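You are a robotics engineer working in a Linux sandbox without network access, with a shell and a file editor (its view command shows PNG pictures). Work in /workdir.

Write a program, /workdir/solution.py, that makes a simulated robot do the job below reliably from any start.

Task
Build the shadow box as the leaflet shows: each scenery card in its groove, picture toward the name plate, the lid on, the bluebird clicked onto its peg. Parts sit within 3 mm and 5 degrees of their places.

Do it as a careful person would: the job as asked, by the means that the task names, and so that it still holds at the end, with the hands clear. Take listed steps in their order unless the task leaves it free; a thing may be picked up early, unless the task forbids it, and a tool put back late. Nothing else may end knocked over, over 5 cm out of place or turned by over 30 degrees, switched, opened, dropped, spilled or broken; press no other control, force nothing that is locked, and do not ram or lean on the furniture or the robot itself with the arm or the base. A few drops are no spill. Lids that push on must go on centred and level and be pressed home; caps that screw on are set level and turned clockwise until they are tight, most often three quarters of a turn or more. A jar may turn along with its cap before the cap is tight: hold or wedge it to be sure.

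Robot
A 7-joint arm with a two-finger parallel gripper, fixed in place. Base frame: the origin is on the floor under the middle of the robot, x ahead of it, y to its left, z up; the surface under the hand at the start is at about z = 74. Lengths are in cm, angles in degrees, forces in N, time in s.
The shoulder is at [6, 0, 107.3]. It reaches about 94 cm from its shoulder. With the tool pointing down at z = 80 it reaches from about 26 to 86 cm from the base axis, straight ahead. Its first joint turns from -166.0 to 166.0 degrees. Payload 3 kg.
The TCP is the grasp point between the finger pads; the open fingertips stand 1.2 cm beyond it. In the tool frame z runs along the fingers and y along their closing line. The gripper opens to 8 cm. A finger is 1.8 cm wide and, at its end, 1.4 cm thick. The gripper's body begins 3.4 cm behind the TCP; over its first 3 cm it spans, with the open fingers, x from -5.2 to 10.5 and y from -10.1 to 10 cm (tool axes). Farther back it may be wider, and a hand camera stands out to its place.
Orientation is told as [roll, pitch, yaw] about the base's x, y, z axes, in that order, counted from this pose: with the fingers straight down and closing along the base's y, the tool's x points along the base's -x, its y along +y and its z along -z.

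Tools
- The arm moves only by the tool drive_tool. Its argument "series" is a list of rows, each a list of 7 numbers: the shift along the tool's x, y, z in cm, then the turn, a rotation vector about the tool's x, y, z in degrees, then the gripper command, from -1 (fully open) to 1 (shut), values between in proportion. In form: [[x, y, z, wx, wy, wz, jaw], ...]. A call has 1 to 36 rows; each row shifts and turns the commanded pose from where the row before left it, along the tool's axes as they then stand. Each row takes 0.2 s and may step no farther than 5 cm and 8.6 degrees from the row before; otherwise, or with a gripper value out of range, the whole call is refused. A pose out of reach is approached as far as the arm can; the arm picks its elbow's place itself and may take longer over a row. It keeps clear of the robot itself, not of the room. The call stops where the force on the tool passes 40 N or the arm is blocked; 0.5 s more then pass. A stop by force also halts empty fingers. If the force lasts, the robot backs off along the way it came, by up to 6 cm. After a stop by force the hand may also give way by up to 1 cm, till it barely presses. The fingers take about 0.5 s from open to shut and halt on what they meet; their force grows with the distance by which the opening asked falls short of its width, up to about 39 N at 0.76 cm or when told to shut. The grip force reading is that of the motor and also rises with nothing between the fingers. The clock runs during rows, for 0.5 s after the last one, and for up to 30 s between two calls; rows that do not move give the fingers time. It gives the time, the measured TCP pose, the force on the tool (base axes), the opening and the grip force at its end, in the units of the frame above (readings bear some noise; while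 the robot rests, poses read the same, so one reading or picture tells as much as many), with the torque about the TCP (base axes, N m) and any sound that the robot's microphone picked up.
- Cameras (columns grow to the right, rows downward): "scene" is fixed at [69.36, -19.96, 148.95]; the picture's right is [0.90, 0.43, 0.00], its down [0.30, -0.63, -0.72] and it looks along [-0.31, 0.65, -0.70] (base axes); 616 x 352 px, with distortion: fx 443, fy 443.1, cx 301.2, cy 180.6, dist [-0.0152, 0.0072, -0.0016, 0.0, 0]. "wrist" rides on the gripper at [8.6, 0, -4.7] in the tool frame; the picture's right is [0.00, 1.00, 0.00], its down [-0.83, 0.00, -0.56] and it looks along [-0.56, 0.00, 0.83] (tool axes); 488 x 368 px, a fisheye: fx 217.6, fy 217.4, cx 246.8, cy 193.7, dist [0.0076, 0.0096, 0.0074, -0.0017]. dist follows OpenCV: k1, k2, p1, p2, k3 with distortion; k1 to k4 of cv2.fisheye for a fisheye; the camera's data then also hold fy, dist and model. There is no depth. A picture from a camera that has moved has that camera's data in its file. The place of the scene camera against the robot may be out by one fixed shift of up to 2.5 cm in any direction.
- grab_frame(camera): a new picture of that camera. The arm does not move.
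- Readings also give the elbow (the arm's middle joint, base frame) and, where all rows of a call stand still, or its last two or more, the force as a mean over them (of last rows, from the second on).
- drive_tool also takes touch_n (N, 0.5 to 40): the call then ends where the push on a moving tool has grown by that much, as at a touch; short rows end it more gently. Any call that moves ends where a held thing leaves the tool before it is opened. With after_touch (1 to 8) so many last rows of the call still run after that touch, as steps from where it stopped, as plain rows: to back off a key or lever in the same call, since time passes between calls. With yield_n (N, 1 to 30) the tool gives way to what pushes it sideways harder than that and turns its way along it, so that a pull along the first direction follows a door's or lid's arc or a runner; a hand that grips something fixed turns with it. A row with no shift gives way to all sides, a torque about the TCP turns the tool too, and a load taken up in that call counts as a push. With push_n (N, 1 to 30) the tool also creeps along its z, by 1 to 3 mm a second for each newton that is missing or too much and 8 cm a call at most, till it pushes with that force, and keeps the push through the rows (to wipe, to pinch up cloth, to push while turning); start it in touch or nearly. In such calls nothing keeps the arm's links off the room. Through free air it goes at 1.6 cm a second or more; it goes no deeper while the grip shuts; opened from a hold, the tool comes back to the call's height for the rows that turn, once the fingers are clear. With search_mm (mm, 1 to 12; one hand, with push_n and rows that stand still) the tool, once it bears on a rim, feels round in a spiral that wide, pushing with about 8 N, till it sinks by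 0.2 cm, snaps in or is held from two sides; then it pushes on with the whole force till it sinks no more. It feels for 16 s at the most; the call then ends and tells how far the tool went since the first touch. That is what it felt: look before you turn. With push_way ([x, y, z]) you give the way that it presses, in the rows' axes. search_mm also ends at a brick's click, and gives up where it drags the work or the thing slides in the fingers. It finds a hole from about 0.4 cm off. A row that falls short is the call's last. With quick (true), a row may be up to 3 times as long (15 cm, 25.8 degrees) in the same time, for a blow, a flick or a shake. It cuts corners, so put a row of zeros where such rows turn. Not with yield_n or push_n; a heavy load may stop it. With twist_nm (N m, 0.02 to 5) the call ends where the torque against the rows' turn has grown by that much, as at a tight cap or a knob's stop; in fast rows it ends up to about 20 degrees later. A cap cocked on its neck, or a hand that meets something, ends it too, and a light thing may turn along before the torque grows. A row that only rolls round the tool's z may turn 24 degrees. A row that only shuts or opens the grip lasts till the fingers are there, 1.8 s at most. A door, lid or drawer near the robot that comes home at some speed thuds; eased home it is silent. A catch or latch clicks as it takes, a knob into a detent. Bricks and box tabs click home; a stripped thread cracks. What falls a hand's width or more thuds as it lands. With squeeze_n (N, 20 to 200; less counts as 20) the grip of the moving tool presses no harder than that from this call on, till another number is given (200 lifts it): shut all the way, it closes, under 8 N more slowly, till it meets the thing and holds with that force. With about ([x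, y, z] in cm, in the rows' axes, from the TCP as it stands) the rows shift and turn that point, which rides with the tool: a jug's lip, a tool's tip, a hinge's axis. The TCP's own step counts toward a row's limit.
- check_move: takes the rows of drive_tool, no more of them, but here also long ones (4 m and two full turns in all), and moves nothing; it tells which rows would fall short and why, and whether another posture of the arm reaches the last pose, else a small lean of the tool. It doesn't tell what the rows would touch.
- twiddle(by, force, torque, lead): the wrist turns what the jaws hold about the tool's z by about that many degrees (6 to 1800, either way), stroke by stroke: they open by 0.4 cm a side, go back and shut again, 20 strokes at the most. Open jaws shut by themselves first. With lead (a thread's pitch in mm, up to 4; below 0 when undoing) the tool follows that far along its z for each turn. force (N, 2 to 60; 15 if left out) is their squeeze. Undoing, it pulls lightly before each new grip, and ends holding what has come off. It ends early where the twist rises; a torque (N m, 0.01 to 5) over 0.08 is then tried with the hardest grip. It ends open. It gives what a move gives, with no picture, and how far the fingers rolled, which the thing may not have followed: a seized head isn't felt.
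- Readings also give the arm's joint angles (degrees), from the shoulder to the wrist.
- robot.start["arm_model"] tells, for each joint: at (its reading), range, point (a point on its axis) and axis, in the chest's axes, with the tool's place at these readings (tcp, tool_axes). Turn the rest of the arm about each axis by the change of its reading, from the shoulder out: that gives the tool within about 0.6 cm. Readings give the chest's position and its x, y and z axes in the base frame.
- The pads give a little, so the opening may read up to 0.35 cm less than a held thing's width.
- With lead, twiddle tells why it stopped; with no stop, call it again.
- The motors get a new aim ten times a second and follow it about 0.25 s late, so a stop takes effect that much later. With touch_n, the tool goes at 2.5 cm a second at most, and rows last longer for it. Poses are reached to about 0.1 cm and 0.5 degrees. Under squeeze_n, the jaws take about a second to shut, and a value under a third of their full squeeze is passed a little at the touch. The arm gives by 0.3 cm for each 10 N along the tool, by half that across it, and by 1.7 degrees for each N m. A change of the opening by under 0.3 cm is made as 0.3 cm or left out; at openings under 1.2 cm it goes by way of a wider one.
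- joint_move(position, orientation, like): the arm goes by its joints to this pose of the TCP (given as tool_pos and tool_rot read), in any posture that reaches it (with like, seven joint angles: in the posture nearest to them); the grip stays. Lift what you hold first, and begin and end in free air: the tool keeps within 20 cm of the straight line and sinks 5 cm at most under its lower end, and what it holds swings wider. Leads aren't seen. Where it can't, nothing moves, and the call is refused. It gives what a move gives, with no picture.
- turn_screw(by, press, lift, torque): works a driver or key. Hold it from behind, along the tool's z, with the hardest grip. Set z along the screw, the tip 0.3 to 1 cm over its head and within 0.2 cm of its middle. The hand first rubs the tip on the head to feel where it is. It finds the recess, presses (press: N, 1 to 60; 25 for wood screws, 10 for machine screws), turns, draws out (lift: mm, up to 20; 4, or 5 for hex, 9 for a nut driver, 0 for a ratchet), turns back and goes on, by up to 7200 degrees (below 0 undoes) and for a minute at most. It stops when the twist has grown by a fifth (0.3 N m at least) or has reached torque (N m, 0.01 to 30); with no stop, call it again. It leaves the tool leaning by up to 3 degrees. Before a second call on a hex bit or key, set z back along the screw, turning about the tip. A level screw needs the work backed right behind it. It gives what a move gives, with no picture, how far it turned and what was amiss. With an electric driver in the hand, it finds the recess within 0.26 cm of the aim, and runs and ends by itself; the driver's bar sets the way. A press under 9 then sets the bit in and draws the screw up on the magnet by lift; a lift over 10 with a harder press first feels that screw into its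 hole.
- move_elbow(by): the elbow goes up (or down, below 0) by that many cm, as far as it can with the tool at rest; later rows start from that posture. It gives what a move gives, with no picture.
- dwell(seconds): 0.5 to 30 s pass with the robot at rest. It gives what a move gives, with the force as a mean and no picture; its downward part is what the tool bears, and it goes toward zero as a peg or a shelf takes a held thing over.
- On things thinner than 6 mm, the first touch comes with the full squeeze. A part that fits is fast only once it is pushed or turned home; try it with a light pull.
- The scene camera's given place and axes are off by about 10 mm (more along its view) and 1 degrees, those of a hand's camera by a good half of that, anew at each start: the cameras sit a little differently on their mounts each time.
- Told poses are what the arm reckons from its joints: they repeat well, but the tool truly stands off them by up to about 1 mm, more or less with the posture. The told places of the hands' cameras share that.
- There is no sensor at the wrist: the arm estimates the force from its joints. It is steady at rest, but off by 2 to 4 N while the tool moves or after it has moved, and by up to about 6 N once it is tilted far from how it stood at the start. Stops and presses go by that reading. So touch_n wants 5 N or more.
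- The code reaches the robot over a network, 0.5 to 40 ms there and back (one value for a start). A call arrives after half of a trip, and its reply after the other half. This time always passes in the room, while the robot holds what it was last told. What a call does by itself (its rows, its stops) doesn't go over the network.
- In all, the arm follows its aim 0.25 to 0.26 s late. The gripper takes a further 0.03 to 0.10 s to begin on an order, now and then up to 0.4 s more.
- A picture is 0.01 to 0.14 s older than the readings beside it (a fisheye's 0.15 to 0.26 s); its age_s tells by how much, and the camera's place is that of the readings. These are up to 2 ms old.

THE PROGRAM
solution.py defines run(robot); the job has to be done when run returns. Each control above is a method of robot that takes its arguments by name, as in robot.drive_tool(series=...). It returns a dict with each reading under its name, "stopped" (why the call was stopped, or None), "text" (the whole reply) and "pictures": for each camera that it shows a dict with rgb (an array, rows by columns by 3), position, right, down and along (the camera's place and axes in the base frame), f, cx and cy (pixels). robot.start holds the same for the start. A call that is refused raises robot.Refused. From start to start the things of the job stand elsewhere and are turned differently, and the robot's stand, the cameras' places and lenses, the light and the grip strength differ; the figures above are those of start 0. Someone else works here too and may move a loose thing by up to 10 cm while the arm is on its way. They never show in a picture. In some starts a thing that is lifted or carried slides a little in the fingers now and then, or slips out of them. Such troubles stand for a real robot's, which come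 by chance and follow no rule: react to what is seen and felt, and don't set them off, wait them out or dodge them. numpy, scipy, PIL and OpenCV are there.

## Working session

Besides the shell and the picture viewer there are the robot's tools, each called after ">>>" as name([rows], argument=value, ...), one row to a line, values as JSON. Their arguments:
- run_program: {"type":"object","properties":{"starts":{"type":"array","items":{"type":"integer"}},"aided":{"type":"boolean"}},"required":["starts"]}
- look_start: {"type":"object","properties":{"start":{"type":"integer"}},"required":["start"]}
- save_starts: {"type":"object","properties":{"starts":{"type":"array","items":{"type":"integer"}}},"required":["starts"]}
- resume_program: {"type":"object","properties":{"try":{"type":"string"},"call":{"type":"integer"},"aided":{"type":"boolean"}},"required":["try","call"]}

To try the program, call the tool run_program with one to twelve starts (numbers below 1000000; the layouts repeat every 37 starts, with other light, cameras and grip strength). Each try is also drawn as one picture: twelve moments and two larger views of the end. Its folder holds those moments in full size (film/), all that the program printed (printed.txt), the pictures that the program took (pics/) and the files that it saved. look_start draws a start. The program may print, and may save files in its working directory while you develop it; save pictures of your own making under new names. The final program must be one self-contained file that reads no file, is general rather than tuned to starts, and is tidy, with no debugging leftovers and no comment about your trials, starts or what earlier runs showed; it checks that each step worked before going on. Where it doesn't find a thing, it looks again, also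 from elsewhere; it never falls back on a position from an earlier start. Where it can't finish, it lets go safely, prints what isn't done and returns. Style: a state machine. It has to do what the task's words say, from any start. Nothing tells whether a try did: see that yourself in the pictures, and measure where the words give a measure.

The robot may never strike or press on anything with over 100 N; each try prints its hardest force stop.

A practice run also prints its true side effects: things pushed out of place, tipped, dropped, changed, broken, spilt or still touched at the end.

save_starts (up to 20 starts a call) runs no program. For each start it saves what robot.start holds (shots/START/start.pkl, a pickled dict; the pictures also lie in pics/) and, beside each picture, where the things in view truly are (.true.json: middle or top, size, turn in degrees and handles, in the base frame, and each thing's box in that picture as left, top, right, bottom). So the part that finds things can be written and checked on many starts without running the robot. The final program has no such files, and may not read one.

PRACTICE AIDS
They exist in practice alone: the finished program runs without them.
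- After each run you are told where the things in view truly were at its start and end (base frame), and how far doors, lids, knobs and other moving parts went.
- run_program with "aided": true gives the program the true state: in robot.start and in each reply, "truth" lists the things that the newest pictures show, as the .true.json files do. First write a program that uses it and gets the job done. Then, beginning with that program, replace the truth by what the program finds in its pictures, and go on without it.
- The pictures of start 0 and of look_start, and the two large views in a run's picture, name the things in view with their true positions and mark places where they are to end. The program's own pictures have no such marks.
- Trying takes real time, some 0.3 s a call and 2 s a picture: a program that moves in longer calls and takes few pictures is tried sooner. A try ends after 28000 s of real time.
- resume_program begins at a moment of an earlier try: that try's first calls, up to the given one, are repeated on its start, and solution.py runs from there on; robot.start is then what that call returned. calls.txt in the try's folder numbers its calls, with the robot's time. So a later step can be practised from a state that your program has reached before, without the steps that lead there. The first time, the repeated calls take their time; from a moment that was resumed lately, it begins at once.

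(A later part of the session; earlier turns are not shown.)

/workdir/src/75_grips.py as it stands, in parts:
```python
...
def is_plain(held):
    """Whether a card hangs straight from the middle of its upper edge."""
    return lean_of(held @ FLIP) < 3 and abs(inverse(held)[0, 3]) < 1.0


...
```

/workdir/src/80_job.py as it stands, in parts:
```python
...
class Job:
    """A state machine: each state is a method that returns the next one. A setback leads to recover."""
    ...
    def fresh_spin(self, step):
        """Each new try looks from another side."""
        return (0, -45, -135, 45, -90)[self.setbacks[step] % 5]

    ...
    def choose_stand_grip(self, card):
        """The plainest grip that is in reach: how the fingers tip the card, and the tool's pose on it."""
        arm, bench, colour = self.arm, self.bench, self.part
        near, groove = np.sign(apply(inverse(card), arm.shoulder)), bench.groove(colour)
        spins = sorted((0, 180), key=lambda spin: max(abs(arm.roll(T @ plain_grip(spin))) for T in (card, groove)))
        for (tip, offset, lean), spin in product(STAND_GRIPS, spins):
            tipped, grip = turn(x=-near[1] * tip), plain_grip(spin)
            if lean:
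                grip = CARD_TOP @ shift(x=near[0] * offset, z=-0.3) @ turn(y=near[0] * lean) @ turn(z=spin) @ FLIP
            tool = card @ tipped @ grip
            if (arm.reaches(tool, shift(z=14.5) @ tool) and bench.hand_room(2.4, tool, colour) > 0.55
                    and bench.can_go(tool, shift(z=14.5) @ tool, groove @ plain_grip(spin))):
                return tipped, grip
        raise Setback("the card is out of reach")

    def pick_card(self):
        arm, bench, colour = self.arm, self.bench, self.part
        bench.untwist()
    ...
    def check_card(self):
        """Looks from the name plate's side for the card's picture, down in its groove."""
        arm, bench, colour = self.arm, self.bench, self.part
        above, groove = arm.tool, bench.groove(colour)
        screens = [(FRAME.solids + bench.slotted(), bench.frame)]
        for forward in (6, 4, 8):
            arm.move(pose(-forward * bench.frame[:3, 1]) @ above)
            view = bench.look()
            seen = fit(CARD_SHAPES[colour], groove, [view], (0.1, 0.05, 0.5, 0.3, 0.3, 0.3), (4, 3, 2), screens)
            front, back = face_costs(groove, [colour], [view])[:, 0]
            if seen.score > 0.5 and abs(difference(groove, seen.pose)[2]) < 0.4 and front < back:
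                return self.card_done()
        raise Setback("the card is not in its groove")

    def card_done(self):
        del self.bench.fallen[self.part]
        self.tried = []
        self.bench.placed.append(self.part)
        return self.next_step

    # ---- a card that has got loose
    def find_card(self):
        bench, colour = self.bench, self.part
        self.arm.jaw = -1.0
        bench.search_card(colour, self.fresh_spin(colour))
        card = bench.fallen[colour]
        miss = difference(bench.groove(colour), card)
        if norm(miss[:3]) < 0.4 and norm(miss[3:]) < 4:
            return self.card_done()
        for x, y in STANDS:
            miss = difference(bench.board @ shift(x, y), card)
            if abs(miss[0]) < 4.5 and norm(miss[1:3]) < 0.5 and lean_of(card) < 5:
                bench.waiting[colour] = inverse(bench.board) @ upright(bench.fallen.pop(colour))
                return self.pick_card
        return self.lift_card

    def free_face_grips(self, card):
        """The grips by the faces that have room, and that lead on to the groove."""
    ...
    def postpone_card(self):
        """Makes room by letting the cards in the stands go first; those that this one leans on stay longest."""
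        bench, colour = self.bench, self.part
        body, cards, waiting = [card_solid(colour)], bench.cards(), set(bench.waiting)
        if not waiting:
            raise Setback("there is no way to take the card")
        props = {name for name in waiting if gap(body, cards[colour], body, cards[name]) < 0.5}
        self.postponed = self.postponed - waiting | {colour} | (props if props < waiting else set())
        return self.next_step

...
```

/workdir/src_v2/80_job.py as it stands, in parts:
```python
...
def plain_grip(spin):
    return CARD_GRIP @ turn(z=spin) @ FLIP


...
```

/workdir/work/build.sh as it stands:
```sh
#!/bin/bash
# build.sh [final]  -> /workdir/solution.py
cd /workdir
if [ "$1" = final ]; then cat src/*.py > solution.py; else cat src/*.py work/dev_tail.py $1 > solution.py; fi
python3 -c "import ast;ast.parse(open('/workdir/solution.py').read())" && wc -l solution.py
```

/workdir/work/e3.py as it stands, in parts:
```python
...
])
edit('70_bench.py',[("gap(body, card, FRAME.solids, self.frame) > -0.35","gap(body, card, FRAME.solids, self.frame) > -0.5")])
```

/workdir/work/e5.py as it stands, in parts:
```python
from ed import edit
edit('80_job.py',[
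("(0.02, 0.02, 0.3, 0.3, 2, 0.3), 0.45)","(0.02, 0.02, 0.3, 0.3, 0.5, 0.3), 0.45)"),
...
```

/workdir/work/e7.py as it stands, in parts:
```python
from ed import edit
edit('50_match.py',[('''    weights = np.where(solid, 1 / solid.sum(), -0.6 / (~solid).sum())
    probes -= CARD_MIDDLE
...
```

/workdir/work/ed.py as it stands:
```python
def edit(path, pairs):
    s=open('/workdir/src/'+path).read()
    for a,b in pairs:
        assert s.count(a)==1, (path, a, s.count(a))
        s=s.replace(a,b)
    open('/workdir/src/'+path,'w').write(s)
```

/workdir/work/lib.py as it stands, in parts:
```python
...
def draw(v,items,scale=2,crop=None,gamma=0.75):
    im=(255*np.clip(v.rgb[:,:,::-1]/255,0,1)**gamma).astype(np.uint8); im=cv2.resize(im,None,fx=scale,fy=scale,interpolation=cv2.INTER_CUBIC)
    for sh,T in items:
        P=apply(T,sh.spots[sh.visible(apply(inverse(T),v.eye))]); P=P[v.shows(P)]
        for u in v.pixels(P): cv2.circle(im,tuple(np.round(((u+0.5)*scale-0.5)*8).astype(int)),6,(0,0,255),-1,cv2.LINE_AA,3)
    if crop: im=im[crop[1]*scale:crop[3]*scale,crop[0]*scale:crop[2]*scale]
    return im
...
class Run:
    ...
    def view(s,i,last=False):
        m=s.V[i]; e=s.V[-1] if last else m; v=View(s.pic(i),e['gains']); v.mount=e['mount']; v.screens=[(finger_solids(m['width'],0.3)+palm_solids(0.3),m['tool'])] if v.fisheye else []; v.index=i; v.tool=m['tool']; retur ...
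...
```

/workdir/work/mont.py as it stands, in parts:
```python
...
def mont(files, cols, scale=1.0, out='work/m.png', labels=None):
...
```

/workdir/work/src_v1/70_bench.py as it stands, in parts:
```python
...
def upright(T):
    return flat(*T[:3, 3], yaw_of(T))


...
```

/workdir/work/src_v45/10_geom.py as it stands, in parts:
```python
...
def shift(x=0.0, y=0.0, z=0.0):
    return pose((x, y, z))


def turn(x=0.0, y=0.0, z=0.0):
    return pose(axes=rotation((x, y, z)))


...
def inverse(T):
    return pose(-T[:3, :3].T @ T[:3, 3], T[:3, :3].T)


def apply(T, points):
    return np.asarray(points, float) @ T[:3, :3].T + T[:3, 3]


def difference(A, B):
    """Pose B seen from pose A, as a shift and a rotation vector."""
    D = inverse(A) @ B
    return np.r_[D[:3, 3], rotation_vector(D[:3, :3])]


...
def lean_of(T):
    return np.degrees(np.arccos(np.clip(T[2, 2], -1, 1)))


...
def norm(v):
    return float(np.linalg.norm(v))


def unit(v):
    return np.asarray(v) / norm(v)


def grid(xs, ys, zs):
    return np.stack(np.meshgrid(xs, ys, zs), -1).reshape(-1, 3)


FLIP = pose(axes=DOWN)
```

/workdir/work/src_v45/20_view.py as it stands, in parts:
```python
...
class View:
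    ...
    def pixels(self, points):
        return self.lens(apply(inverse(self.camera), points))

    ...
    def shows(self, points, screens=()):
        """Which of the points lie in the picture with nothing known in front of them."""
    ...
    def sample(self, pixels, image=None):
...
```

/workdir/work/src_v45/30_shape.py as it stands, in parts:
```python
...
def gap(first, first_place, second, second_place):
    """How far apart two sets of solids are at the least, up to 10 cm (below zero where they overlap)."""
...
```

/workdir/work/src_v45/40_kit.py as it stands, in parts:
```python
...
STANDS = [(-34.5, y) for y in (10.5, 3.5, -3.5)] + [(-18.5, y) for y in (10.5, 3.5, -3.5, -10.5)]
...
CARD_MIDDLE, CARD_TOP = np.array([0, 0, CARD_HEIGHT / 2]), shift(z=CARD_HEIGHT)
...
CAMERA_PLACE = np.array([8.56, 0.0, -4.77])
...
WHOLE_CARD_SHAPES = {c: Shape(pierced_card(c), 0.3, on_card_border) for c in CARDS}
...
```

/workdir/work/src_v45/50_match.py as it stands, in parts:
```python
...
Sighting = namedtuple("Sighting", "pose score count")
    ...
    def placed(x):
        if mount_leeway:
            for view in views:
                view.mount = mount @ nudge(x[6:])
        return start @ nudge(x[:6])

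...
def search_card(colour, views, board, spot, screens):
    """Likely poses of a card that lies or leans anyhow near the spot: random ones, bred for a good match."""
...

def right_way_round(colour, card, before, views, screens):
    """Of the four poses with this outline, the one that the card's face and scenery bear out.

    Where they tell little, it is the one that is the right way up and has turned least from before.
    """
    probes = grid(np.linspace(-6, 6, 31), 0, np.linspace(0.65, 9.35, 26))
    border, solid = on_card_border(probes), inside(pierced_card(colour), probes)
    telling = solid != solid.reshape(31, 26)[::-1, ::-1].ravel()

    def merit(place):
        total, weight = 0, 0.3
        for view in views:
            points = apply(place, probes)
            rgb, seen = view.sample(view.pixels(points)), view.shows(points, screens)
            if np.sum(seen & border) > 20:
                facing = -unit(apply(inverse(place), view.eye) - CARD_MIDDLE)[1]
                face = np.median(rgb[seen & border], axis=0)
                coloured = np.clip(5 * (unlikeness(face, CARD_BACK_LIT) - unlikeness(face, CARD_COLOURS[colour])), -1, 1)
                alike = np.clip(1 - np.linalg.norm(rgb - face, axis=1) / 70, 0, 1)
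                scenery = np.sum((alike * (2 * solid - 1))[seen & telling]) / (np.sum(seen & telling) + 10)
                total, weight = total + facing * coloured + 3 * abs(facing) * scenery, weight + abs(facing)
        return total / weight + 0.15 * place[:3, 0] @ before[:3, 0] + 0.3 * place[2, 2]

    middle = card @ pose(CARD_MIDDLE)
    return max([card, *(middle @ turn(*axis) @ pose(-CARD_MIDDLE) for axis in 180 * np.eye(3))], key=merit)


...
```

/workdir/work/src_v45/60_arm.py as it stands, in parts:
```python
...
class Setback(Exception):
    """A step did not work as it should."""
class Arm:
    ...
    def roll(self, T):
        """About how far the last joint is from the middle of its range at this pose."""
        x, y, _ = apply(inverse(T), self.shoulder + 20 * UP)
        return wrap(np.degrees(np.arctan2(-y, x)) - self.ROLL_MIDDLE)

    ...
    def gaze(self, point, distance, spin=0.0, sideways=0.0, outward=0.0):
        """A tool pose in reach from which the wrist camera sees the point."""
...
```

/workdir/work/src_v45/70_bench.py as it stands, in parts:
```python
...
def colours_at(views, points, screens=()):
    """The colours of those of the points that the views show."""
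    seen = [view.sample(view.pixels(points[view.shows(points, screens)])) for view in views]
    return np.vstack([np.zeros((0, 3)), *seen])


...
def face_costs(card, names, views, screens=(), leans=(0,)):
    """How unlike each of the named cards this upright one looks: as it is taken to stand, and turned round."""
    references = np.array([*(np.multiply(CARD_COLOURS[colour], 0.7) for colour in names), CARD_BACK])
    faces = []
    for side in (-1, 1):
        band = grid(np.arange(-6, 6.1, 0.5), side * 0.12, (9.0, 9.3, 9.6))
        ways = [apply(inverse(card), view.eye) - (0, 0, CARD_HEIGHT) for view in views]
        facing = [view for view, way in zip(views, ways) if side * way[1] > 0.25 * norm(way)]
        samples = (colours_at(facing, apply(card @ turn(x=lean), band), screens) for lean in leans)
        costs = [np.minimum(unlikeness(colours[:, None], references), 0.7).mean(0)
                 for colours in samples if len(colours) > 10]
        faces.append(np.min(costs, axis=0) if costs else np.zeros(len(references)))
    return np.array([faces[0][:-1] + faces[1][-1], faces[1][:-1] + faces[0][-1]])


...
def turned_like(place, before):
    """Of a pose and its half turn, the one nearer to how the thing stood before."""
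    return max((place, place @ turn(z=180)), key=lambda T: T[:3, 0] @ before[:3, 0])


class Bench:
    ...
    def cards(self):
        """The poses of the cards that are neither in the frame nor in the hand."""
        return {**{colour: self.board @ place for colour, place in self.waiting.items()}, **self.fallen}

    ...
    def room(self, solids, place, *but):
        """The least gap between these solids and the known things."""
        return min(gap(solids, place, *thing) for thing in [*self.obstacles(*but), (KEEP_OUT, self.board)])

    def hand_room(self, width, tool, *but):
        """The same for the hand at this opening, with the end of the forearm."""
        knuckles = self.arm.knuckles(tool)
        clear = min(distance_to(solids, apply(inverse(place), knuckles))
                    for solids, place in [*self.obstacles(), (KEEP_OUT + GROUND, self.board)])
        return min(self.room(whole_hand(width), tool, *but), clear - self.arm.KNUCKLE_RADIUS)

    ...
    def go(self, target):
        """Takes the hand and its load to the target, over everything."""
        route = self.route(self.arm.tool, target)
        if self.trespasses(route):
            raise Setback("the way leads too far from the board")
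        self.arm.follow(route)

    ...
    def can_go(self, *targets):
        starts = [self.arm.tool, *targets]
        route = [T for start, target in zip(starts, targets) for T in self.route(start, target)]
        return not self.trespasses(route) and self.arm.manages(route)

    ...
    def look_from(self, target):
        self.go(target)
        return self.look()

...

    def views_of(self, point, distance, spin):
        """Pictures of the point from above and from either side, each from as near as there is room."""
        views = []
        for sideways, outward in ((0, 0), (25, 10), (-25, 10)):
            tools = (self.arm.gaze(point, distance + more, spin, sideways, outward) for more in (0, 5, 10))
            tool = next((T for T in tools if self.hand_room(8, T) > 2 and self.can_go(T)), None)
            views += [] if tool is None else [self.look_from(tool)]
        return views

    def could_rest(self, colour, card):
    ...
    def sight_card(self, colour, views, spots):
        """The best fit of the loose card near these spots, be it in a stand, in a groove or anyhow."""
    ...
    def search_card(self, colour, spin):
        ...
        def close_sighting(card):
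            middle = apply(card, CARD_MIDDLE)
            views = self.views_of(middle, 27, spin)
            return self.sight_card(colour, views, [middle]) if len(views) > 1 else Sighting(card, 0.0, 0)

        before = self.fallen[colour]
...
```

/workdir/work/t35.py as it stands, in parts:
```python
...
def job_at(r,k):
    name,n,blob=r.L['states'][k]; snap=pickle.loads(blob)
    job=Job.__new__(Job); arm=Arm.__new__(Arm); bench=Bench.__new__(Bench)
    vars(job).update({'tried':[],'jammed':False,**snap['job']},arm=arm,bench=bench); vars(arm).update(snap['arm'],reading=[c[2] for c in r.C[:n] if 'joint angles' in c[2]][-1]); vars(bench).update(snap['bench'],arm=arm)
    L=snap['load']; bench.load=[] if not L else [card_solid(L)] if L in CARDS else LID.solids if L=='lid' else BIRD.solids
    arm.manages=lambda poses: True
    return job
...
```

```bash
cd /workdir; grep -B8 -A3 "SETBACK check_card" runs/031_start9/trace.txt | cut -c1-200; for s in 7 9; do echo START $s; grep -v "^#\|  fit" runs/046_start$s/trace.txt | grep -v "pick_card\|slot_card\|check_card\|HELD" | cut -c1-120 | head -24; done
```

```text
#192 364s rise<slot_card 8r  p[29.66, 61.27, 95.37] r[0.2, -0.4, 152.5] F[-0.3, -2.1, -1.0] w1.2 q7 -70.8  
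== [25] check_card purple @192
#193 365s check_card 4r  p[26.87, 56.0, 95.29] r[0.2, -0.4, 152.5] F[0.9, -1.5, 0.8] w1.2 q7 -71.7  
  fit purple v[49] check_card at [29.79 61.08 76.48] yaw -28.09 lean 0.04 moved [-0.01 -0.01  0.03  0.04 -0.02  0.04] score 0.12 n 139
#195 366s check_card 3r  p[27.73, 57.71, 95.37] r[0.2, -0.4, 152.5] F[1.2, -2.5, 0.1] w1.2 q7 -71.1  
  fit purple v[50] check_card at [29.79 61.1  76.7 ] yaw -28.02 lean 0.11 moved [-0.02  0.01  0.25 -0.08 -0.07  0.11] score 0.17 n 137
#197 368s check_card 4r  p[25.97, 54.22, 95.39] r[0.2, 0.1, 152.5] F[0.4, -1.1, 1.1] w1.2 q7 -72.2  
  fit purple v[51] check_card at [29.81 61.08 76.42] yaw -28.10 lean 0.01 moved [ 0.01  0.   -0.03 -0.01  0.    0.02] score 0.15 n 138
!! SETBACK check_card purple the card is not in its groove
purple: the card is not in its groove
== [26] recover purple @198
#199 369s recover 5r  p[25.94, 54.2, 97.33] r[0.2, 0.1, 152.5] F[-0.1, -1.6, -1.7] w1.2 q7 -73.5  
START 7
== [0] survey blue @0
DROP blue 0.5647058823529412
blue: dropped on purpose
== [3] recover blue @34
== [4] find_card blue @44
== [5] lift_card blue @53
== [6] postpone_card blue @53
brown: the card does not go into its groove
== [15] recover brown @119
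== [17] regrip_card brown @129
== [20] find_card blue @148
== [21] lift_card blue @157
== [22] postpone_card blue @157
== [31] regrip_card red @212
== [34] find_card blue @231
== [35] lift_card blue @240
== [36] postpone_card blue @240
!! SETBACK postpone_card blue there is no way to take the card
blue: there is no way to take the card
== [37] recover blue @240
== [38] find_card blue @249
== [39] lift_card blue @258
== [40] postpone_card blue @258
!! SETBACK postpone_card blue there is no way to take the card
START 9
== [0] survey blue @0
== [3] regrip_card blue @33
DROP blue 0.7541176470588234
!! SETBACK regrip_card blue dropped on purpose
blue: dropped on purpose
== [4] recover blue @35
== [5] find_card blue @45
== [6] lift_card blue @54
== [7] postpone_card blue @54
== [22] regrip_card yellow @157
== [28] find_card blue @198
== [29] lift_card blue @207
== [30] postpone_card blue @207
!! SETBACK postpone_card blue there is no way to take the card
blue: there is no way to take the card
== [31] recover blue @207
== [32] find_card blue @216
== [33] lift_card blue @225
== [34] postpone_card blue @225
!! SETBACK postpone_card blue there is no way to take the card
blue: there is no way to take the card
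== [35] recover blue @225
== [36] find_card blue @234
== [37] lift_card blue @243
```

```bash
cd /workdir/work; cat > /tmp/a.py <<'EOF'
import sys; sys.path.insert(0,'/workdir/work')
from t35 import *
ims=[]
for s in (7,9):
    r=Run(f'046_start{s}'); ks=[i for i,x in enumerate(r.L['states']) if x[0]=='lift_card' and x[1]>0]
    for k in ks[:4]:
        job=job_at(r,k); arm,bench=job.arm,job.bench
        card=bench.fallen['blue']; B=inverse(bench.board)
        print(s,k,'corners',apply(B@card,grid((-6.5,6.5),0,(0,10))).round(1).tolist(),list(bench.waiting))
        if k in (ks[0],ks[2]):
            i=max(i for i,v in enumerate(r.V) if v['call']<r.L['states'][k][1])
            ims.append(draw(r.view(i-1),[(WHOLE_CARD_SHAPES['blue'],card)],1))
mont(ims,2,1.2,'/workdir/work/a.png',['']*4)
EOF
python3 /tmp/a.py; grep -n "STAND" ../src/40_kit.py
```

```text
7 5 corners [[-31.3, 10.5, 1.6], [-31.5, 3.5, 8.7], [-18.3, 10.3, 1.7], [-18.5, 3.3, 8.9]] ['yellow', 'teal', 'green', 'red', 'purple', 'brown']
7 21 corners [[-31.4, 10.6, 1.5], [-31.7, 3.5, 8.6], [-18.4, 10.2, 1.7], [-18.7, 3.2, 8.8]] ['yellow', 'green', 'red']
7 35 corners [[-31.4, 10.5, 1.9], [-31.4, 0.5, 1.8], [-18.4, 10.5, 1.8], [-18.4, 0.5, 1.8]] []
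7 39 corners [[-31.3, 10.5, 1.9], [-31.4, 0.5, 1.9], [-18.3, 10.5, 1.8], [-18.4, 0.5, 1.8]] []
9 6 corners [[-39.8, -9.7, 0.2], [-37.5, -19.4, 0.2], [-27.1, -6.7, 0.1], [-24.8, -16.4, 0.1]] ['yellow', 'teal', 'green', 'red', 'purple', 'brown']
9 29 corners [[-39.7, -9.7, 0.2], [-37.4, -19.4, 0.2], [-27.0, -6.7, 0.2], [-24.8, -16.5, 0.1]] []
9 33 corners [[-39.7, -9.6, 0.1], [-37.4, -19.4, 0.1], [-27.1, -6.6, 0.1], [-24.8, -16.4, 0.1]] []
9 37 corners [[-39.8, -9.6, 0.1], [-37.5, -19.4, 0.1], [-27.1, -6.7, 0.1], [-24.8, -16.4, 0.1]] []
18:STANDS = [(-34.5, y) for y in (10.5, 3.5, -3.5)] + [(-18.5, y) for y in (10.5, 3.5, -3.5, -10.5)]
19:STAND_HEIGHT = 1.6
20:STAND_LEANS = (-4, -2, 0, 2, 4)  # a card has this much play in its stand
36:    for x, y in STANDS:
37:        solids += [box((x - 4.55, x + 4.55), (y + s * 0.15, y + s * 1.22), (0, STAND_HEIGHT), WOOD) for s in (-1, 1)]
173:STAND_BULK = [box((x - 4.55, x + 4.55), (y - 1.22, y + 1.22), (0, STAND_HEIGHT)) for x, y in STANDS]
```

View /workdir/work/a.png

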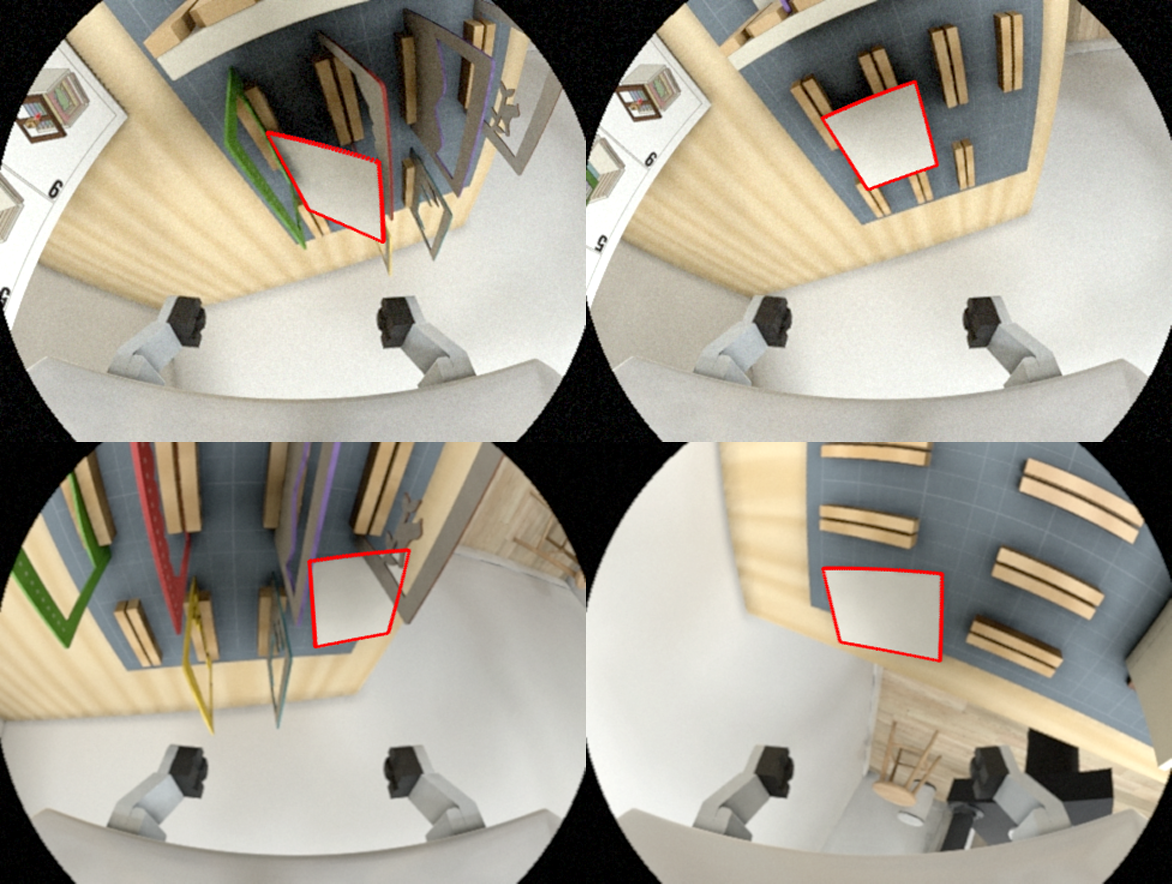

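```bash
cd /workdir; for d in runs/03[0-9]_* runs/04[0-4]_*; do if [ -f $d/trace.txt ] && ! grep -q "^DROP" $d/trace.txt && grep -q "survey blue @0" $d/trace.txt; then echo "$d $(grep 'SETBACK' $d/trace.txt | grep 'held thing left' | awk '{print $3":"$4}' | tr '\n' ' ')"; fi; done > /tmp/sl.txt; wc -l < /tmp/sl.txt; awk 'NF>1' /tmp/sl.txt
```

```text
63
runs/031_start10 regrip_card:blue 
runs/031_start29 slot_card:green 
runs/031_start30 set_down_bird:bird 
runs/031_start5 regrip_card:blue 
runs/031_start6 peg_bird:bird set_down_bird:bird 
runs/032_start10 set_down_bird:bird 
runs/032_start13 set_down_bird:bird set_down_bird:bird 
runs/032_start2 seat_lid:lid 
runs/032_start5 slot_card:blue 
runs/033_start9 slot_card:blue 
runs/037_start22 slot_card:purple pick_card:green 
runs/037_start24 set_down_bird:bird 
runs/037_start28 seat_lid:lid set_down_bird:bird 
runs/037_start31 recover:blue slot_card:red 
runs/041_start1030 slot_card:teal 
runs/041_start1031 pick_card:blue 
runs/041_start1032 pick_bird:bird 
runs/041_start1033 peg_bird:bird 
runs/041_start1036 pinch_bird:bird set_down_bird:bird set_down_bird:bird 
runs/041_start1040 slot_card:teal slot_card:brown 
runs/044_start1007 slot_card:blue recover:lid 
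runs/044_start1009 set_down_bird:bird 
runs/044_start1011 slot_card:purple set_down_bird:bird set_down_bird:bird 
runs/044_start1012 pick_card:green pinch_bird:bird 
runs/044_start1015 set_down_bird:bird 
```

```bash
cd /workdir; grep -ln "scoop" work/*.py | head; sed -n '/^# .*hand\|^def finger_solids/,$p' src/40_kit.py | tail -45
```

```text
def finger_solids(width, margin=0.0):
    """The fingers at this opening, in the tool's axes."""
    m, half = margin, width / 2
    return [solid for s in (-1, 1) for solid in (
        box((-0.9 - m, 0.9 + m), (s * (half - m / 2), s * (half + 1.4 + m)), (-1.1 - m, 1.2 + m)),
        box((-1.1 - m, 1.1 + m), (s * (half + 0.6), s * (half + 2.7 + m)), (-3.4, -0.9 + m)))]


def palm_solids(m=0.0):
    return [box((-2.4 - m, 2.4 + m), (-10.2 - m, 10.2 + m), (-12, -3.4 + m)),
            box((-5.2 - m, -2.4), (-2.6 - m, 2.6 + m), (-12, -4.45 + m))]


def whole_hand(width):
    return finger_solids(width) + PALM + WRIST


PALM = palm_solids()
WRIST = [box((2.4, 10.5), (-2.8, 2.8), (-12, -5.8)), box((2.4, 12.2), (-2.8, 2.8), (-12, -7.5)),
         box((-5.5, 5.5), (-5.5, 5.5), (-28, -10.5))]
CAMERA_PLACE = np.array([8.56, 0.0, -4.77])
MOUNT_LEEWAY = (0.7,) * 6  # how far the camera may sit off its told place, in cm and degrees
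SIGHT_LINE = rotation((0, -20, 0))[:, 2]  # a direction well inside the wrist picture

# Coarse stand-ins, for keeping clear of things.
FRAME_BULK = [box((-7.6, 7.6), (-8.6, 8.6), (0, FRAME_HEIGHT)), box((-6, 6), (-10.4, -8.6), (0, 1.3))]
FRAME_WALLS = [box((s * 5.96, s * 7.6), (-8.6, 8.6), (0, FRAME_HEIGHT)) for s in (-1, 1)]
FRAME_SHELL = [*FRAME_WALLS, box((-6, 6), (-10.4, 8.6), (0, FRAME_FLOOR))]
LID_BULK = [box((-8.2, 8.2), (-9.2, 9.2), (0, LID_TOP)), box((-1.1, 1.1), (-2.4, 2.4), (0, LID_PEG))]
BIRD_BULK = [box((-2.5, 2.4), (-1.1, 1.1), (0, BIRD_HEIGHT))]
STAND_BULK = [box((x - 4.55, x + 4.55), (y - 1.22, y + 1.22), (0, STAND_HEIGHT)) for x, y in STANDS]
GROUND = [board_solids()[0], box((-80, 80), (-50, 50), (-5, -BOARD_THICKNESS))]
# Round the board: where the leaflet leans back behind it, and whatever may be beyond its ends.
KEEP_OUT = [Solid([(19, -1), (38, 26), (50, 26), (50, -1)], 0, -36, 36),
            box((54, 80), (-20, 50), (-1, 7)), box((-120, -51), (-90, 50), (-1, 60))]

BOARD = Shape(board_solids(), 0.8, lambda p: (np.abs(p[:, 2]) < 0.01) | (p[:, 2] > 1.5))
FRAME = Shape(frame_solids(), 0.35, lambda p: p[:, 2] > 0.05)
ROUGH_FRAME = Shape(FRAME.solids, 1.0, lambda p: p[:, 2] > 0.05)
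LID = Shape(lid_solids(), 0.3, lambda p: p[:, 2] > LID_TOP - 0.2)
BIRD = Shape(bird_solids(), 0.15)
ROUGH_BIRD = Shape(BIRD.solids, 0.4)
CARD_SHAPES = {c: Shape([card_solid(c)], 0.2, lambda p: p[:, 2] > 2.0) for c in CARDS}
WHOLE_CARD_SHAPES = {c: Shape(pierced_card(c), 0.3, on_card_border) for c in CARDS}
HELD_CARD_SHAPES = {c: Shape([card_solid(c)], 0.2, lambda p: np.abs(p[:, 0]) > 2) for c in CARDS}
```

```bash
cd /workdir; cat > /tmp/e1.py <<'EOF'
import sys,re; sys.path.insert(0,'/workdir/work')
from ed import edit
edit('80_job.py',[
('''        props = {name for name in waiting if gap(body, cards[colour], body, cards[name]) < 0.5}
        self.postponed = self.postponed - waiting | {colour} | (props if props < waiting else set())
''','''        props = sorted((name for name in waiting if gap(body, cards[colour], body, cards[name]) < 0.5),
                       key=lambda name: norm(apply(cards[name], CARD_MIDDLE) - apply(cards[colour], CARD_TOP[:3, 3])))
        self.postponed = self.postponed - waiting | {colour, *props[:len(waiting) - 1]}
'''),
('''            if seen.score > 0.5 and abs(difference(groove, seen.pose)[2]) < 0.4 and front < back:
                return self.card_done()
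        raise Setback("the card is not in its groove")

    def card_done(self):
        del self.bench.fallen[self.part]
        self.tried = []
        self.bench.placed.append(self.part)
        return self.next_step
''','''            if seen.score > 0.5 and abs(difference(groove, seen.pose)[2]) < 0.4:
                if front < back:
                    del bench.fallen[colour]
                    bench.placed.append(colour)
                    self.tried = []
                    return self.next_step
                if back < front - 0.3:
                    bench.fallen[colour] = groove @ turn(z=180)
                    return self.lift_card
        raise Setback("the card is not in its groove")
'''),
('''        bench, colour = self.bench, self.part
        self.arm.jaw = -1.0
        bench.search_card(colour, self.fresh_spin(colour))
        card = bench.fallen[colour]
        miss = difference(bench.groove(colour), card)
        if norm(miss[:3]) < 0.4 and norm(miss[3:]) < 4:
            return self.card_done()
        for x, y in STANDS:
            miss = difference(bench.board @ shift(x, y), card)
            if abs(miss[0]) < 4.5 and norm(miss[1:3]) < 0.5 and lean_of(card) < 5:
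                bench.waiting[colour] = inverse(bench.board) @ upright(bench.fallen.pop(colour))
                return self.pick_card
''','''        arm, bench, colour = self.arm, self.bench, self.part
        arm.jaw = -1.0
        bench.search_card(colour, self.fresh_spin(colour))
        card, groove = bench.fallen[colour], bench.groove(colour)
        miss = difference(groove, turned_like(card, groove))
        if norm(miss[:3]) < 0.4 and norm(miss[3:]) < 4:
            above = [shift(z=8) @ groove @ plain_grip(spin) for spin in (0, 180)]
            bench.go(min(above, key=lambda T: abs(arm.roll(T))))
            return self.check_card
        for x, y in STANDS:
            along, across, up = difference(bench.board @ shift(x, y), card)[:3]
            if abs(along) < 4.5 and abs(across) < 0.5 and up < 0.8 and lean_of(card) < 5:
                bench.waiting[colour] = turned_like(shift(x + along, y), inverse(bench.board) @ bench.fallen.pop(colour))
                return self.pick_card
'''),
])
edit('50_match.py',[
('''def right_way_round(colour''','''def facing(card, eye):
    """From 1 for an eye that is squarely before the card's picture to -1 for one squarely behind it."""
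    return -unit(apply(inverse(card), eye) - CARD_MIDDLE)[1]


def right_way_round(colour'''),
('''            rgb, seen = view.sample(view.pixels(points)), view.shows(points, screens)
            if np.sum(seen & border) > 20:
                facing = -unit(apply(inverse(place), view.eye) - CARD_MIDDLE)[1]
''','''            rgb, seen, side = view.sample(view.pixels(points)), view.shows(points, screens), facing(place, view.eye)
            if np.sum(seen & border) > 20 and abs(side) > 0.25:
'''),
('total, weight = total + facing * coloured + 3 * abs(facing) * scenery, weight + abs(facing)','total, weight = total + side * coloured + 3 * abs(side) * scenery, weight + abs(side)'),
])
edit('70_bench.py',[
('''        facing = [view for view, way in zip(views, ways) if side * way[1] > 0.25 * norm(way)]
        samples = (colours_at(facing, ''','''        before = [view for view, way in zip(views, ways) if side * way[1] > 0.25 * norm(way)]
        samples = (colours_at(before, '''),
('''    def views_of(self, point, distance, spin):
        """Pictures of the point from above and from either side, each from as near as there is room."""
        views = []
        for sideways, outward in ((0, 0), (25, 10), (-25, 10)):
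            tools = (self.arm.gaze(point, distance + more, spin, sideways, outward) for more in (0, 5, 10))
            tool = next((T for T in tools if self.hand_room(8, T) > 2 and self.can_go(T)), None)
            views += [] if tool is None else [self.look_from(tool)]
        return views
''','''    def look_from_any(self, tools):
        """A picture from the first of these poses that has room, in a list; or an empty list."""
        return [self.look_from(T) for T in islice((T for T in tools if self.hand_room(8, T) > 2 and self.can_go(T)), 1)]

    def views_of(self, point, spin):
        """Pictures of the point from above and from either side, each from as near as there is room."""
        return [view for tilt in ((0, 0), (25, 10), (-25, 10))
                for view in self.look_from_any(self.arm.gaze(point, distance, spin, *tilt) for distance in (27, 32, 37))]

    def view_of_face(self, card):
        """A picture from as squarely before either face of the card as there is room."""
        tools = [self.arm.gaze(apply(card, CARD_MIDDLE), 27, *angles)
                 for angles in product((0, -45, -90, 45, -135), (-30, 0, 30), (0, 30))]
        return self.look_from_any(sorted(tools, key=lambda T: -abs(facing(card, apply(T, CAMERA_PLACE))))[:15])
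'''),
('''            middle = apply(card, CARD_MIDDLE)
            views = self.views_of(middle, 27, spin)
            return self.sight_card(colour, views, [middle]) if len(views) > 1 else Sighting(card, 0.0, 0)
''','''            views = self.views_of(apply(card, CARD_MIDDLE), spin)
            if len(views) < 2:
                return Sighting(card, 0.0, 0)
            seen = self.sight_card(colour, views, [apply(card, CARD_MIDDLE)])
            if seen.score > 0.4 and all(abs(facing(seen.pose, view.eye)) < 0.45 for view in views):
                seen = self.sight_card(colour, views + self.view_of_face(seen.pose), [apply(seen.pose, CARD_MIDDLE)])
            return seen
'''),
])
EOF
python3 /tmp/e1.py; grep -n "views_of\|card_done" src/*.py; cd work; cat > t78.py <<'EOF'
from t35 import *
for name in ('046_start7','045_start17','045_start0','045_start3'):
    r=Run(name); k=min(i for i,x in enumerate(r.L['states']) if x[0]=='lift_card'); job=job_at(r,k); arm,bench=job.arm,job.bench
    job.postponed=set(); B=inverse(bench.board); card=bench.fallen['blue']
    while bench.waiting:
        job.postpone_card()
        while job.part!='blue': c=job.part; del bench.waiting[c]; bench.placed.append(c)
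        g=list(islice(job.free_face_grips(card),2))
        print(name,list(bench.waiting),[(round(x.cost,1),x.edge,round(lean_of(x.tool@FLIP))) for x in g])
        if g: break
EOF
python3 t78.py
```

```text
src/70_bench.py:197:    def views_of(self, point, spin):
src/70_bench.py:233:            views = self.views_of(apply(card, CARD_MIDDLE), spin)
046_start7 ['yellow', 'green', 'red'] []
046_start7 ['yellow', 'red'] []
046_start7 ['red'] [(1.0, 0, 45), (1.0, 0, 45)]
045_start17 ['yellow', 'red'] []
045_start17 ['yellow'] [(1.0, 0, 36), (1.5, 0, 36)]
045_start0 ['yellow'] [(np.float64(8.6), 90, 38), (np.float64(8.6), 90, 38)]
045_start3 [] []
```

```bash
cd /workdir; cat > work/x_flip.py <<'EOF'
FLIPS = {'blue', 'teal'}
_slot0 = Job.slot_card
def _slot(self):
    if self.part in FLIPS and is_plain(self.bench.held):
        FLIPS.discard(self.part); self.bench.held = self.bench.held @ turn(z=180); print('FLIPPED', self.part)
    return _slot0(self)
Job.slot_card = _slot
_next0 = Job.next_step
Job.next_step = lambda self: self.withdraw if self.part == 'green' else _next0(self)
Job.TRIES = 5
EOF
work/build.sh /workdir/work/x_flip.py
```

```text
2380 solution.py
```

>>> run_program(starts=[0,1,2,5], aided=true)

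```text
start 0: the program ran to its end; ended at 214 s after 113 calls; force stops 0; side effects: none; picture: runs/047_start0/film.png
truly, at the start (base frame, cm): shadow box frame middle [41.5, 37.8, 80.7], turned -45.0 degrees; blue scenery card middle [24.1, 69.2, 79.9], turned -45.0 degrees; purple scenery card middle [25.5, 48.0, 79.9], turned -45.0 degrees; teal scenery card middle [14.2, 59.3, 79.9], turned -45.0 degrees; green scenery card middle [35.4, 57.9, 79.9], turned -45.0 degrees; brown scenery card middle [20.4, 42.9, 79.9], turned -45.0 degrees; yellow scenery card middle [19.1, 64.3, 79.9], turned -45.0 degrees; red scenery card middle [30.3, 52.8, 79.9], turned -45.0 degrees; shadow box lid middle [61.1, 25.5, 77.1], turned 26.0 degrees; wooden bluebird middle [44.6, 12.5, 75.8], turned 47.0 degrees; shadow box project board middle [41.0, 37.4, 75.2], turned -45.0 degrees; shadow box leaflet middle [68.1, 54.3, 87.3], turned -35.0 degrees
truly, at the end (base frame, cm): shadow box frame middle [41.4, 37.7, 80.7], turned -45.0 degrees; blue scenery card middle [47.1, 43.4, 81.5], turned -45.0 degrees; purple scenery card middle [45.4, 41.7, 81.5], turned -45.0 degrees; teal scenery card middle [43.8, 39.9, 81.5], turned 135.0 degrees; green scenery card middle [35.4, 57.9, 79.9], turned -45.0 degrees; brown scenery card middle [20.4, 42.9, 79.9], turned -45.0 degrees; red scenery card middle [30.3, 52.8, 79.9], turned -45.0 degrees; shadow box lid middle [61.1, 25.5, 77.1], turned 26.0 degrees; wooden bluebird middle [44.5, 12.5, 75.8], turned 47.0 degrees; shadow box project board middle [41.0, 37.4, 75.2], turned -45.0 degrees; shadow box leaflet middle [68.1, 54.3, 87.3], turned -35.0 degrees
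Not done: teal, green, brown, yellow, red, lid, bird
SETBACKS [] heard []
cpu 16 s, calls 113, views 29

start 1: the program ran to its end; ended at 224 s after 119 calls; force stops 0; side effects: none; picture: runs/047_start1/film.png
truly, at the start (base frame, cm): shadow box frame middle [43.7, 54.3, 80.7], turned -135.0 degrees; blue scenery card middle [19.9, 80.0, 79.9], turned -44.0 degrees; purple scenery card middle [21.6, 58.8, 79.9], turned -44.0 degrees; teal scenery card middle [10.1, 69.9, 79.9], turned -44.0 degrees; green scenery card middle [31.4, 68.9, 79.9], turned -44.0 degrees; brown scenery card middle [16.7, 53.7, 79.9], turned -44.0 degrees; yellow scenery card middle [15.0, 75.0, 79.9], turned -44.0 degrees; red scenery card middle [26.4, 63.7, 79.9], turned -44.0 degrees; shadow box lid middle [53.8, 35.3, 77.1], turned -44.0 degrees; wooden bluebird middle [55.3, 11.6, 75.9], turned 137.0 degrees
truly, at the end (base frame, cm): shadow box frame middle [43.6, 54.4, 80.7], turned -135.0 degrees; blue scenery card middle [49.2, 48.6, 81.5], turned -135.0 degrees; purple scenery card middle [47.7, 50.4, 81.5], turned -136.0 degrees; teal scenery card middle [45.9, 52.0, 81.5], turned 45.0 degrees; green scenery card middle [31.4, 68.9, 79.9], turned -44.0 degrees; brown scenery card middle [16.6, 53.6, 79.9], turned -44.0 degrees; yellow scenery card middle [15.0, 75.0, 79.9], turned -44.0 degrees; red scenery card middle [26.3, 63.6, 79.9], turned -44.0 degrees; shadow box lid middle [53.8, 35.3, 77.1], turned -44.0 degrees; wooden bluebird middle [55.3, 11.6, 75.9], turned 137.0 degrees; shadow box project board middle [37.4, 48.4, 75.2], turned -44.0 degrees; shadow box leaflet middle [63.1, 67.9, 87.3], turned -35.0 degrees
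Not done: teal, green, brown, yellow, red, lid, bird
SETBACKS [] heard []
cpu 16 s, calls 119, views 29

start 2: the program ran to its end; ended at 375 s after 213 calls; force stops 0; side effects: none; picture: runs/047_start2/film.png
truly, at the start (base frame, cm): shadow box frame middle [44.0, 49.5, 80.7], turned 55.0 degrees; blue scenery card middle [23.9, 78.0, 79.9], turned -48.0 degrees; purple scenery card middle [24.3, 56.8, 79.9], turned -48.0 degrees; teal scenery card middle [13.5, 68.7, 79.9], turned -48.0 degrees; green scenery card middle [34.7, 66.2, 79.9], turned -48.0 degrees; brown scenery card middle [18.9, 52.0, 79.9], turned -48.0 degrees; yellow scenery card middle [18.8, 73.4, 79.9], turned -48.0 degrees; red scenery card middle [29.3, 61.3, 79.9], turned -48.0 degrees; shadow box lid middle [54.8, 31.1, 77.1], turned -48.0 degrees; wooden bluebird middle [66.1, 18.1, 75.9], turned -114.0 degrees; shadow box project board middle [39.2, 45.4, 75.2], turned -48.0 degrees
truly, at the end (base frame, cm): shadow box frame middle [44.0, 49.4, 80.7], turned 56.0 degrees; blue scenery card middle [37.4, 54.0, 81.5], turned 56.0 degrees; purple scenery card middle [39.4, 52.7, 81.5], turned 56.0 degrees; teal scenery card middle [41.3, 51.3, 81.5], turned 56.0 degrees; green scenery card middle [34.7, 66.2, 79.9], turned -48.0 degrees; brown scenery card middle [18.9, 51.9, 79.9], turned -48.0 degrees; yellow scenery card middle [18.8, 73.4, 79.9], turned -48.0 degrees; red scenery card middle [29.3, 61.3, 79.9], turned -48.0 degrees; shadow box lid middle [54.8, 31.1, 77.1], turned -48.0 degrees; wooden bluebird middle [66.1, 18.1, 75.9], turned -114.0 degrees; shadow box project board middle [39.3, 45.4, 75.2], turned -48.0 degrees; shadow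 box leaflet middle [64.5, 67.5, 87.3], turned -39.0 degrees
Not done: green, brown, yellow, red, lid, bird
SETBACKS [('check_card', 'teal', 'the card is not in its groove'), ('check_card', 'teal', 'the card is not in its groove'), ('check_card', 'teal', 'the card is not in its groove')] heard []
cpu 41 s, calls 213, views 58

start 5: the program ran to its end; ended at 180 s after 102 calls; force stops 0; side effects: none; picture: runs/047_start5/film.png
truly, at the start (base frame, cm): shadow box frame middle [42.5, 38.0, 80.7], turned 138.0 degrees; blue scenery card middle [31.4, 77.2, 79.9], turned -47.0 degrees; purple scenery card middle [31.9, 55.9, 79.9], turned -47.0 degrees; teal scenery card middle [21.1, 67.7, 79.9], turned -47.0 degrees; green scenery card middle [42.2, 65.4, 79.9], turned -47.0 degrees; brown scenery card middle [26.7, 51.1, 79.9], turned -47.0 degrees; yellow scenery card middle [26.3, 72.4, 79.9], turned -47.0 degrees; red scenery card middle [36.9, 60.5, 79.9], turned -47.0 degrees; shadow box lid middle [65.4, 31.3, 77.1], turned -45.0 degrees; wooden bluebird middle [70.7, 12.5, 75.9], turned 102.0 degrees; shadow box project board middle [47.0, 44.7, 75.2], turned -47.0 degrees; shadow box leaflet middle [66.7, 69.1, 87.3], turned -43.0 degrees
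truly, at the end (base frame, cm): shadow box frame middle [42.4, 38.0, 80.7], turned 138.0 degrees; blue scenery card middle [51.2, 49.7, 75.9], turned -89.0 degrees; purple scenery card middle [38.7, 33.7, 81.5], turned 138.0 degrees; teal scenery card middle [40.2, 35.6, 81.5], turned -42.0 degrees; green scenery card middle [42.2, 65.4, 79.9], turned -47.0 degrees; brown scenery card middle [26.7, 51.1, 79.9], turned -47.0 degrees; yellow scenery card middle [26.3, 72.4, 79.9], turned -47.0 degrees; red scenery card middle [36.9, 60.5, 79.9], turned -47.0 degrees; shadow box lid middle [65.4, 31.3, 77.1], turned -45.0 degrees; wooden bluebird middle [70.7, 12.5, 75.9], turned 102.0 degrees; shadow box project board middle [47.0, 44.7, 75.2], turned -47.0 degrees; shadow box leaflet middle [66.7, 69.1, 87.3], turned -43.0 degrees
Not done: blue, teal, green, brown, yellow, red, lid, bird
SETBACKS [('regrip_card', 'blue', 'stopped in row 9: the held thing left the tool; the commanded pose is ')] heard []
cpu 23 s, calls 102, views 29
```

```bash
cd /workdir; for s in 0 2 5; do echo START $s; grep -v "^#\|  fit [^t]" runs/047_start$s/trace.txt | grep -v "HELD" | cut -c1-150 | tail -n +2 | tr '\n' ';' | sed 's/== //g; s/  fit teal//g; s/check_card at[^m]*moved//g'| cut -c1-1500; echo; done
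```

```text
START 0
[1] pick_card blue @22;FLIPPED blue;[2] slot_card blue @33;[3] check_card blue @43;[4] lift_card blue @45;[5] slot_card blue @55;[6] check_card blue @64;[7] pick_card purple @66;[8] slot_card purple @77;[9] check_card purple @86;[10] pick_card teal @88; v[24, 25] pick_card at [14.15 59.42 74.88] yaw -44.25 lean 0.65 moved [-0.12  0.07  0.05  3.35 -0.01  0.82] score 0.48 n 449; v[24, 25] pick_card at [14.17 59.31 74.95] yaw -45.28 lean 0.27 moved [-0.03 -0.    0.11  2.27 -0.01 -0.22] score 0.87 n 438; v[24, 25] pick_card at [14.17 59.31 74.95] yaw -45.28 lean 0.31 moved [-0.03  0.01  0.11  0.31 -0.01 -0.21] score 0.87 n 438; v[24, 25] pick_card at [14.18 59.32 74.95] yaw -45.26 lean 0.35 moved [-0.03  0.02  0.11 -1.65 -0.01 -0.2 ] score 0.87 n 437; v[24, 25] pick_card at [14.23 59.22 74.76] yaw -46.34 lean 1.61 moved [ 0.08 -0.02 -0.08 -2.39  0.01 -1.27] score 0.47 n 425;FLIPPED teal;[11] slot_card teal @99;[12] check_card teal @109; v[28]  [ 0.02 -0.02  0.28  0.13  0.03 -0.1 ] score 0.62 n 141;[13] lift_card teal @111;[14] pinch_card teal @111;[15] postpone_card teal @111;Not done: teal, green, brown, yellow, red, lid, bird;

START 2
[1] pick_card blue @22;[2] slot_card blue @33;[3] regrip_card blue @33;FLIPPED blue;[4] slot_card blue @41;[5] check_card blue @50;[6] lift_card blue @52;[7] slot_card blue @62;[8] check_card blue @71;[9] pick_card purple @73;[10] slot_card purple @84;[11] check_card purple @93;[12] pick_card teal @95; v[24, 25] pick_card at [13.46 68.72 74.91] yaw -47.76 lean 0.21 moved [-0.09  0.11  0.05  4.21 -0.01  0.01] score 0.86 n 430; v[24, 25] pick_card at [13.46 68.72 74.92] yaw -47.75 lean 0.23 moved [-0.09  0.11  0.05  2.23 -0.01  0.01] score 0.86 n 430; v[24, 25] pick_card at [13.46 68.72 74.92] yaw -47.74 lean 0.27 moved [-0.09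  0.12  0.04  0.27 -0.01  0.02] score 0.87 n 430; v[24, 25] pick_card at [13.46 68.73 74.92] yaw -47.73 lean 0.29 moved [-0.09  0.12  0.04 -1.71 -0.01  0.03] score 0.86 n 430; v[24, 25] pick_card at [13.54 68.58 74.82] yaw -49.23 lean 2.43 moved [ 0.07  0.08 -0.06 -1.57  0.01 -1.47] score 0.38 n 424;FLIPPED teal;[13] slot_card teal @106;[14] check_card teal @115; v[28]  [ 0.05 -0.01  0.24  0.07  0.02  0.09] score 0.46 n 140; v[29]  [-0.    0.01  0.16 -0.05 -0.03  0.13] score 0.49 n 132; v[30]  [ 0.05 -0.01  0.19  0.07 -0.03  0.12] score 0.45 n 139;!! SETBACK check_card teal the card is not in its groove;teal: the card is not in its groove;[15] recover teal @121;[16] find_card teal @130;[17] check_card teal @140; v[37]  [-0.02  0.02 -0.03 -0.11 -0.08  0.2 ] score 0.47 n 138; v[38]  [ 0.   -0.   -0.03  0.03 -0.06  0.27] score 0.53 n 138; v[39]  [-0.   -0.   

START 5
[1] pick_card blue @22;[2] slot_card blue @33;[3] regrip_card blue @33;!! SETBACK regrip_card blue stopped in row 9: the held thing left the tool; the commanded pose is now the measured one;blue: stopped in row 9: the held thing left the tool; the commanded pose is now the measured one;[4] recover blue @36;[5] find_card blue @46;[6] lift_card blue @55;[7] postpone_card blue @55;[8] pick_card purple @55;[9] slot_card purple @66;[10] check_card purple @75;[11] pick_card teal @77; v[24, 25] pick_card at [21.17 68.13 74.74] yaw -46.00 lean 0.55 moved [-0.34  0.17  0.    3.45 -0.01  1.54] score 0.38 n 424; v[24, 25] pick_card at [21.19 67.88 74.78] yaw -47.70 lean 0.30 moved [-0.14  0.01  0.03  2.3  -0.01 -0.16] score 0.78 n 424; v[24, 25] pick_card at [21.19 67.88 74.78] yaw -47.69 lean 0.32 moved [-0.15  0.02  0.03  0.32 -0.01 -0.16] score 0.77 n 424; v[24, 25] pick_card at [21.19 67.88 74.78] yaw -47.69 lean 0.34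 moved [-0.15  0.02  0.03 -1.66 -0.01 -0.15] score 0.77 n 424; v[24, 25] pick_card at [21.19 67.77 74.76] yaw -48.50 lean 0.47 moved [-0.06 -0.06  0.01 -3.53  0.01 -0.96] score 0.58 n 424;FLIPPED teal;[12] slot_card teal @89;[13] check_card teal @98; v[28]  [ 0.02 -0.01  0.17  0.08 -0.07  0.15] score 0.54 n 139;[14] lift_card teal @100;[15] pinch_card teal @100;[16] postpone_card teal @100;Not done: blue, teal, green, brown, yellow, red, lid, bird;
```

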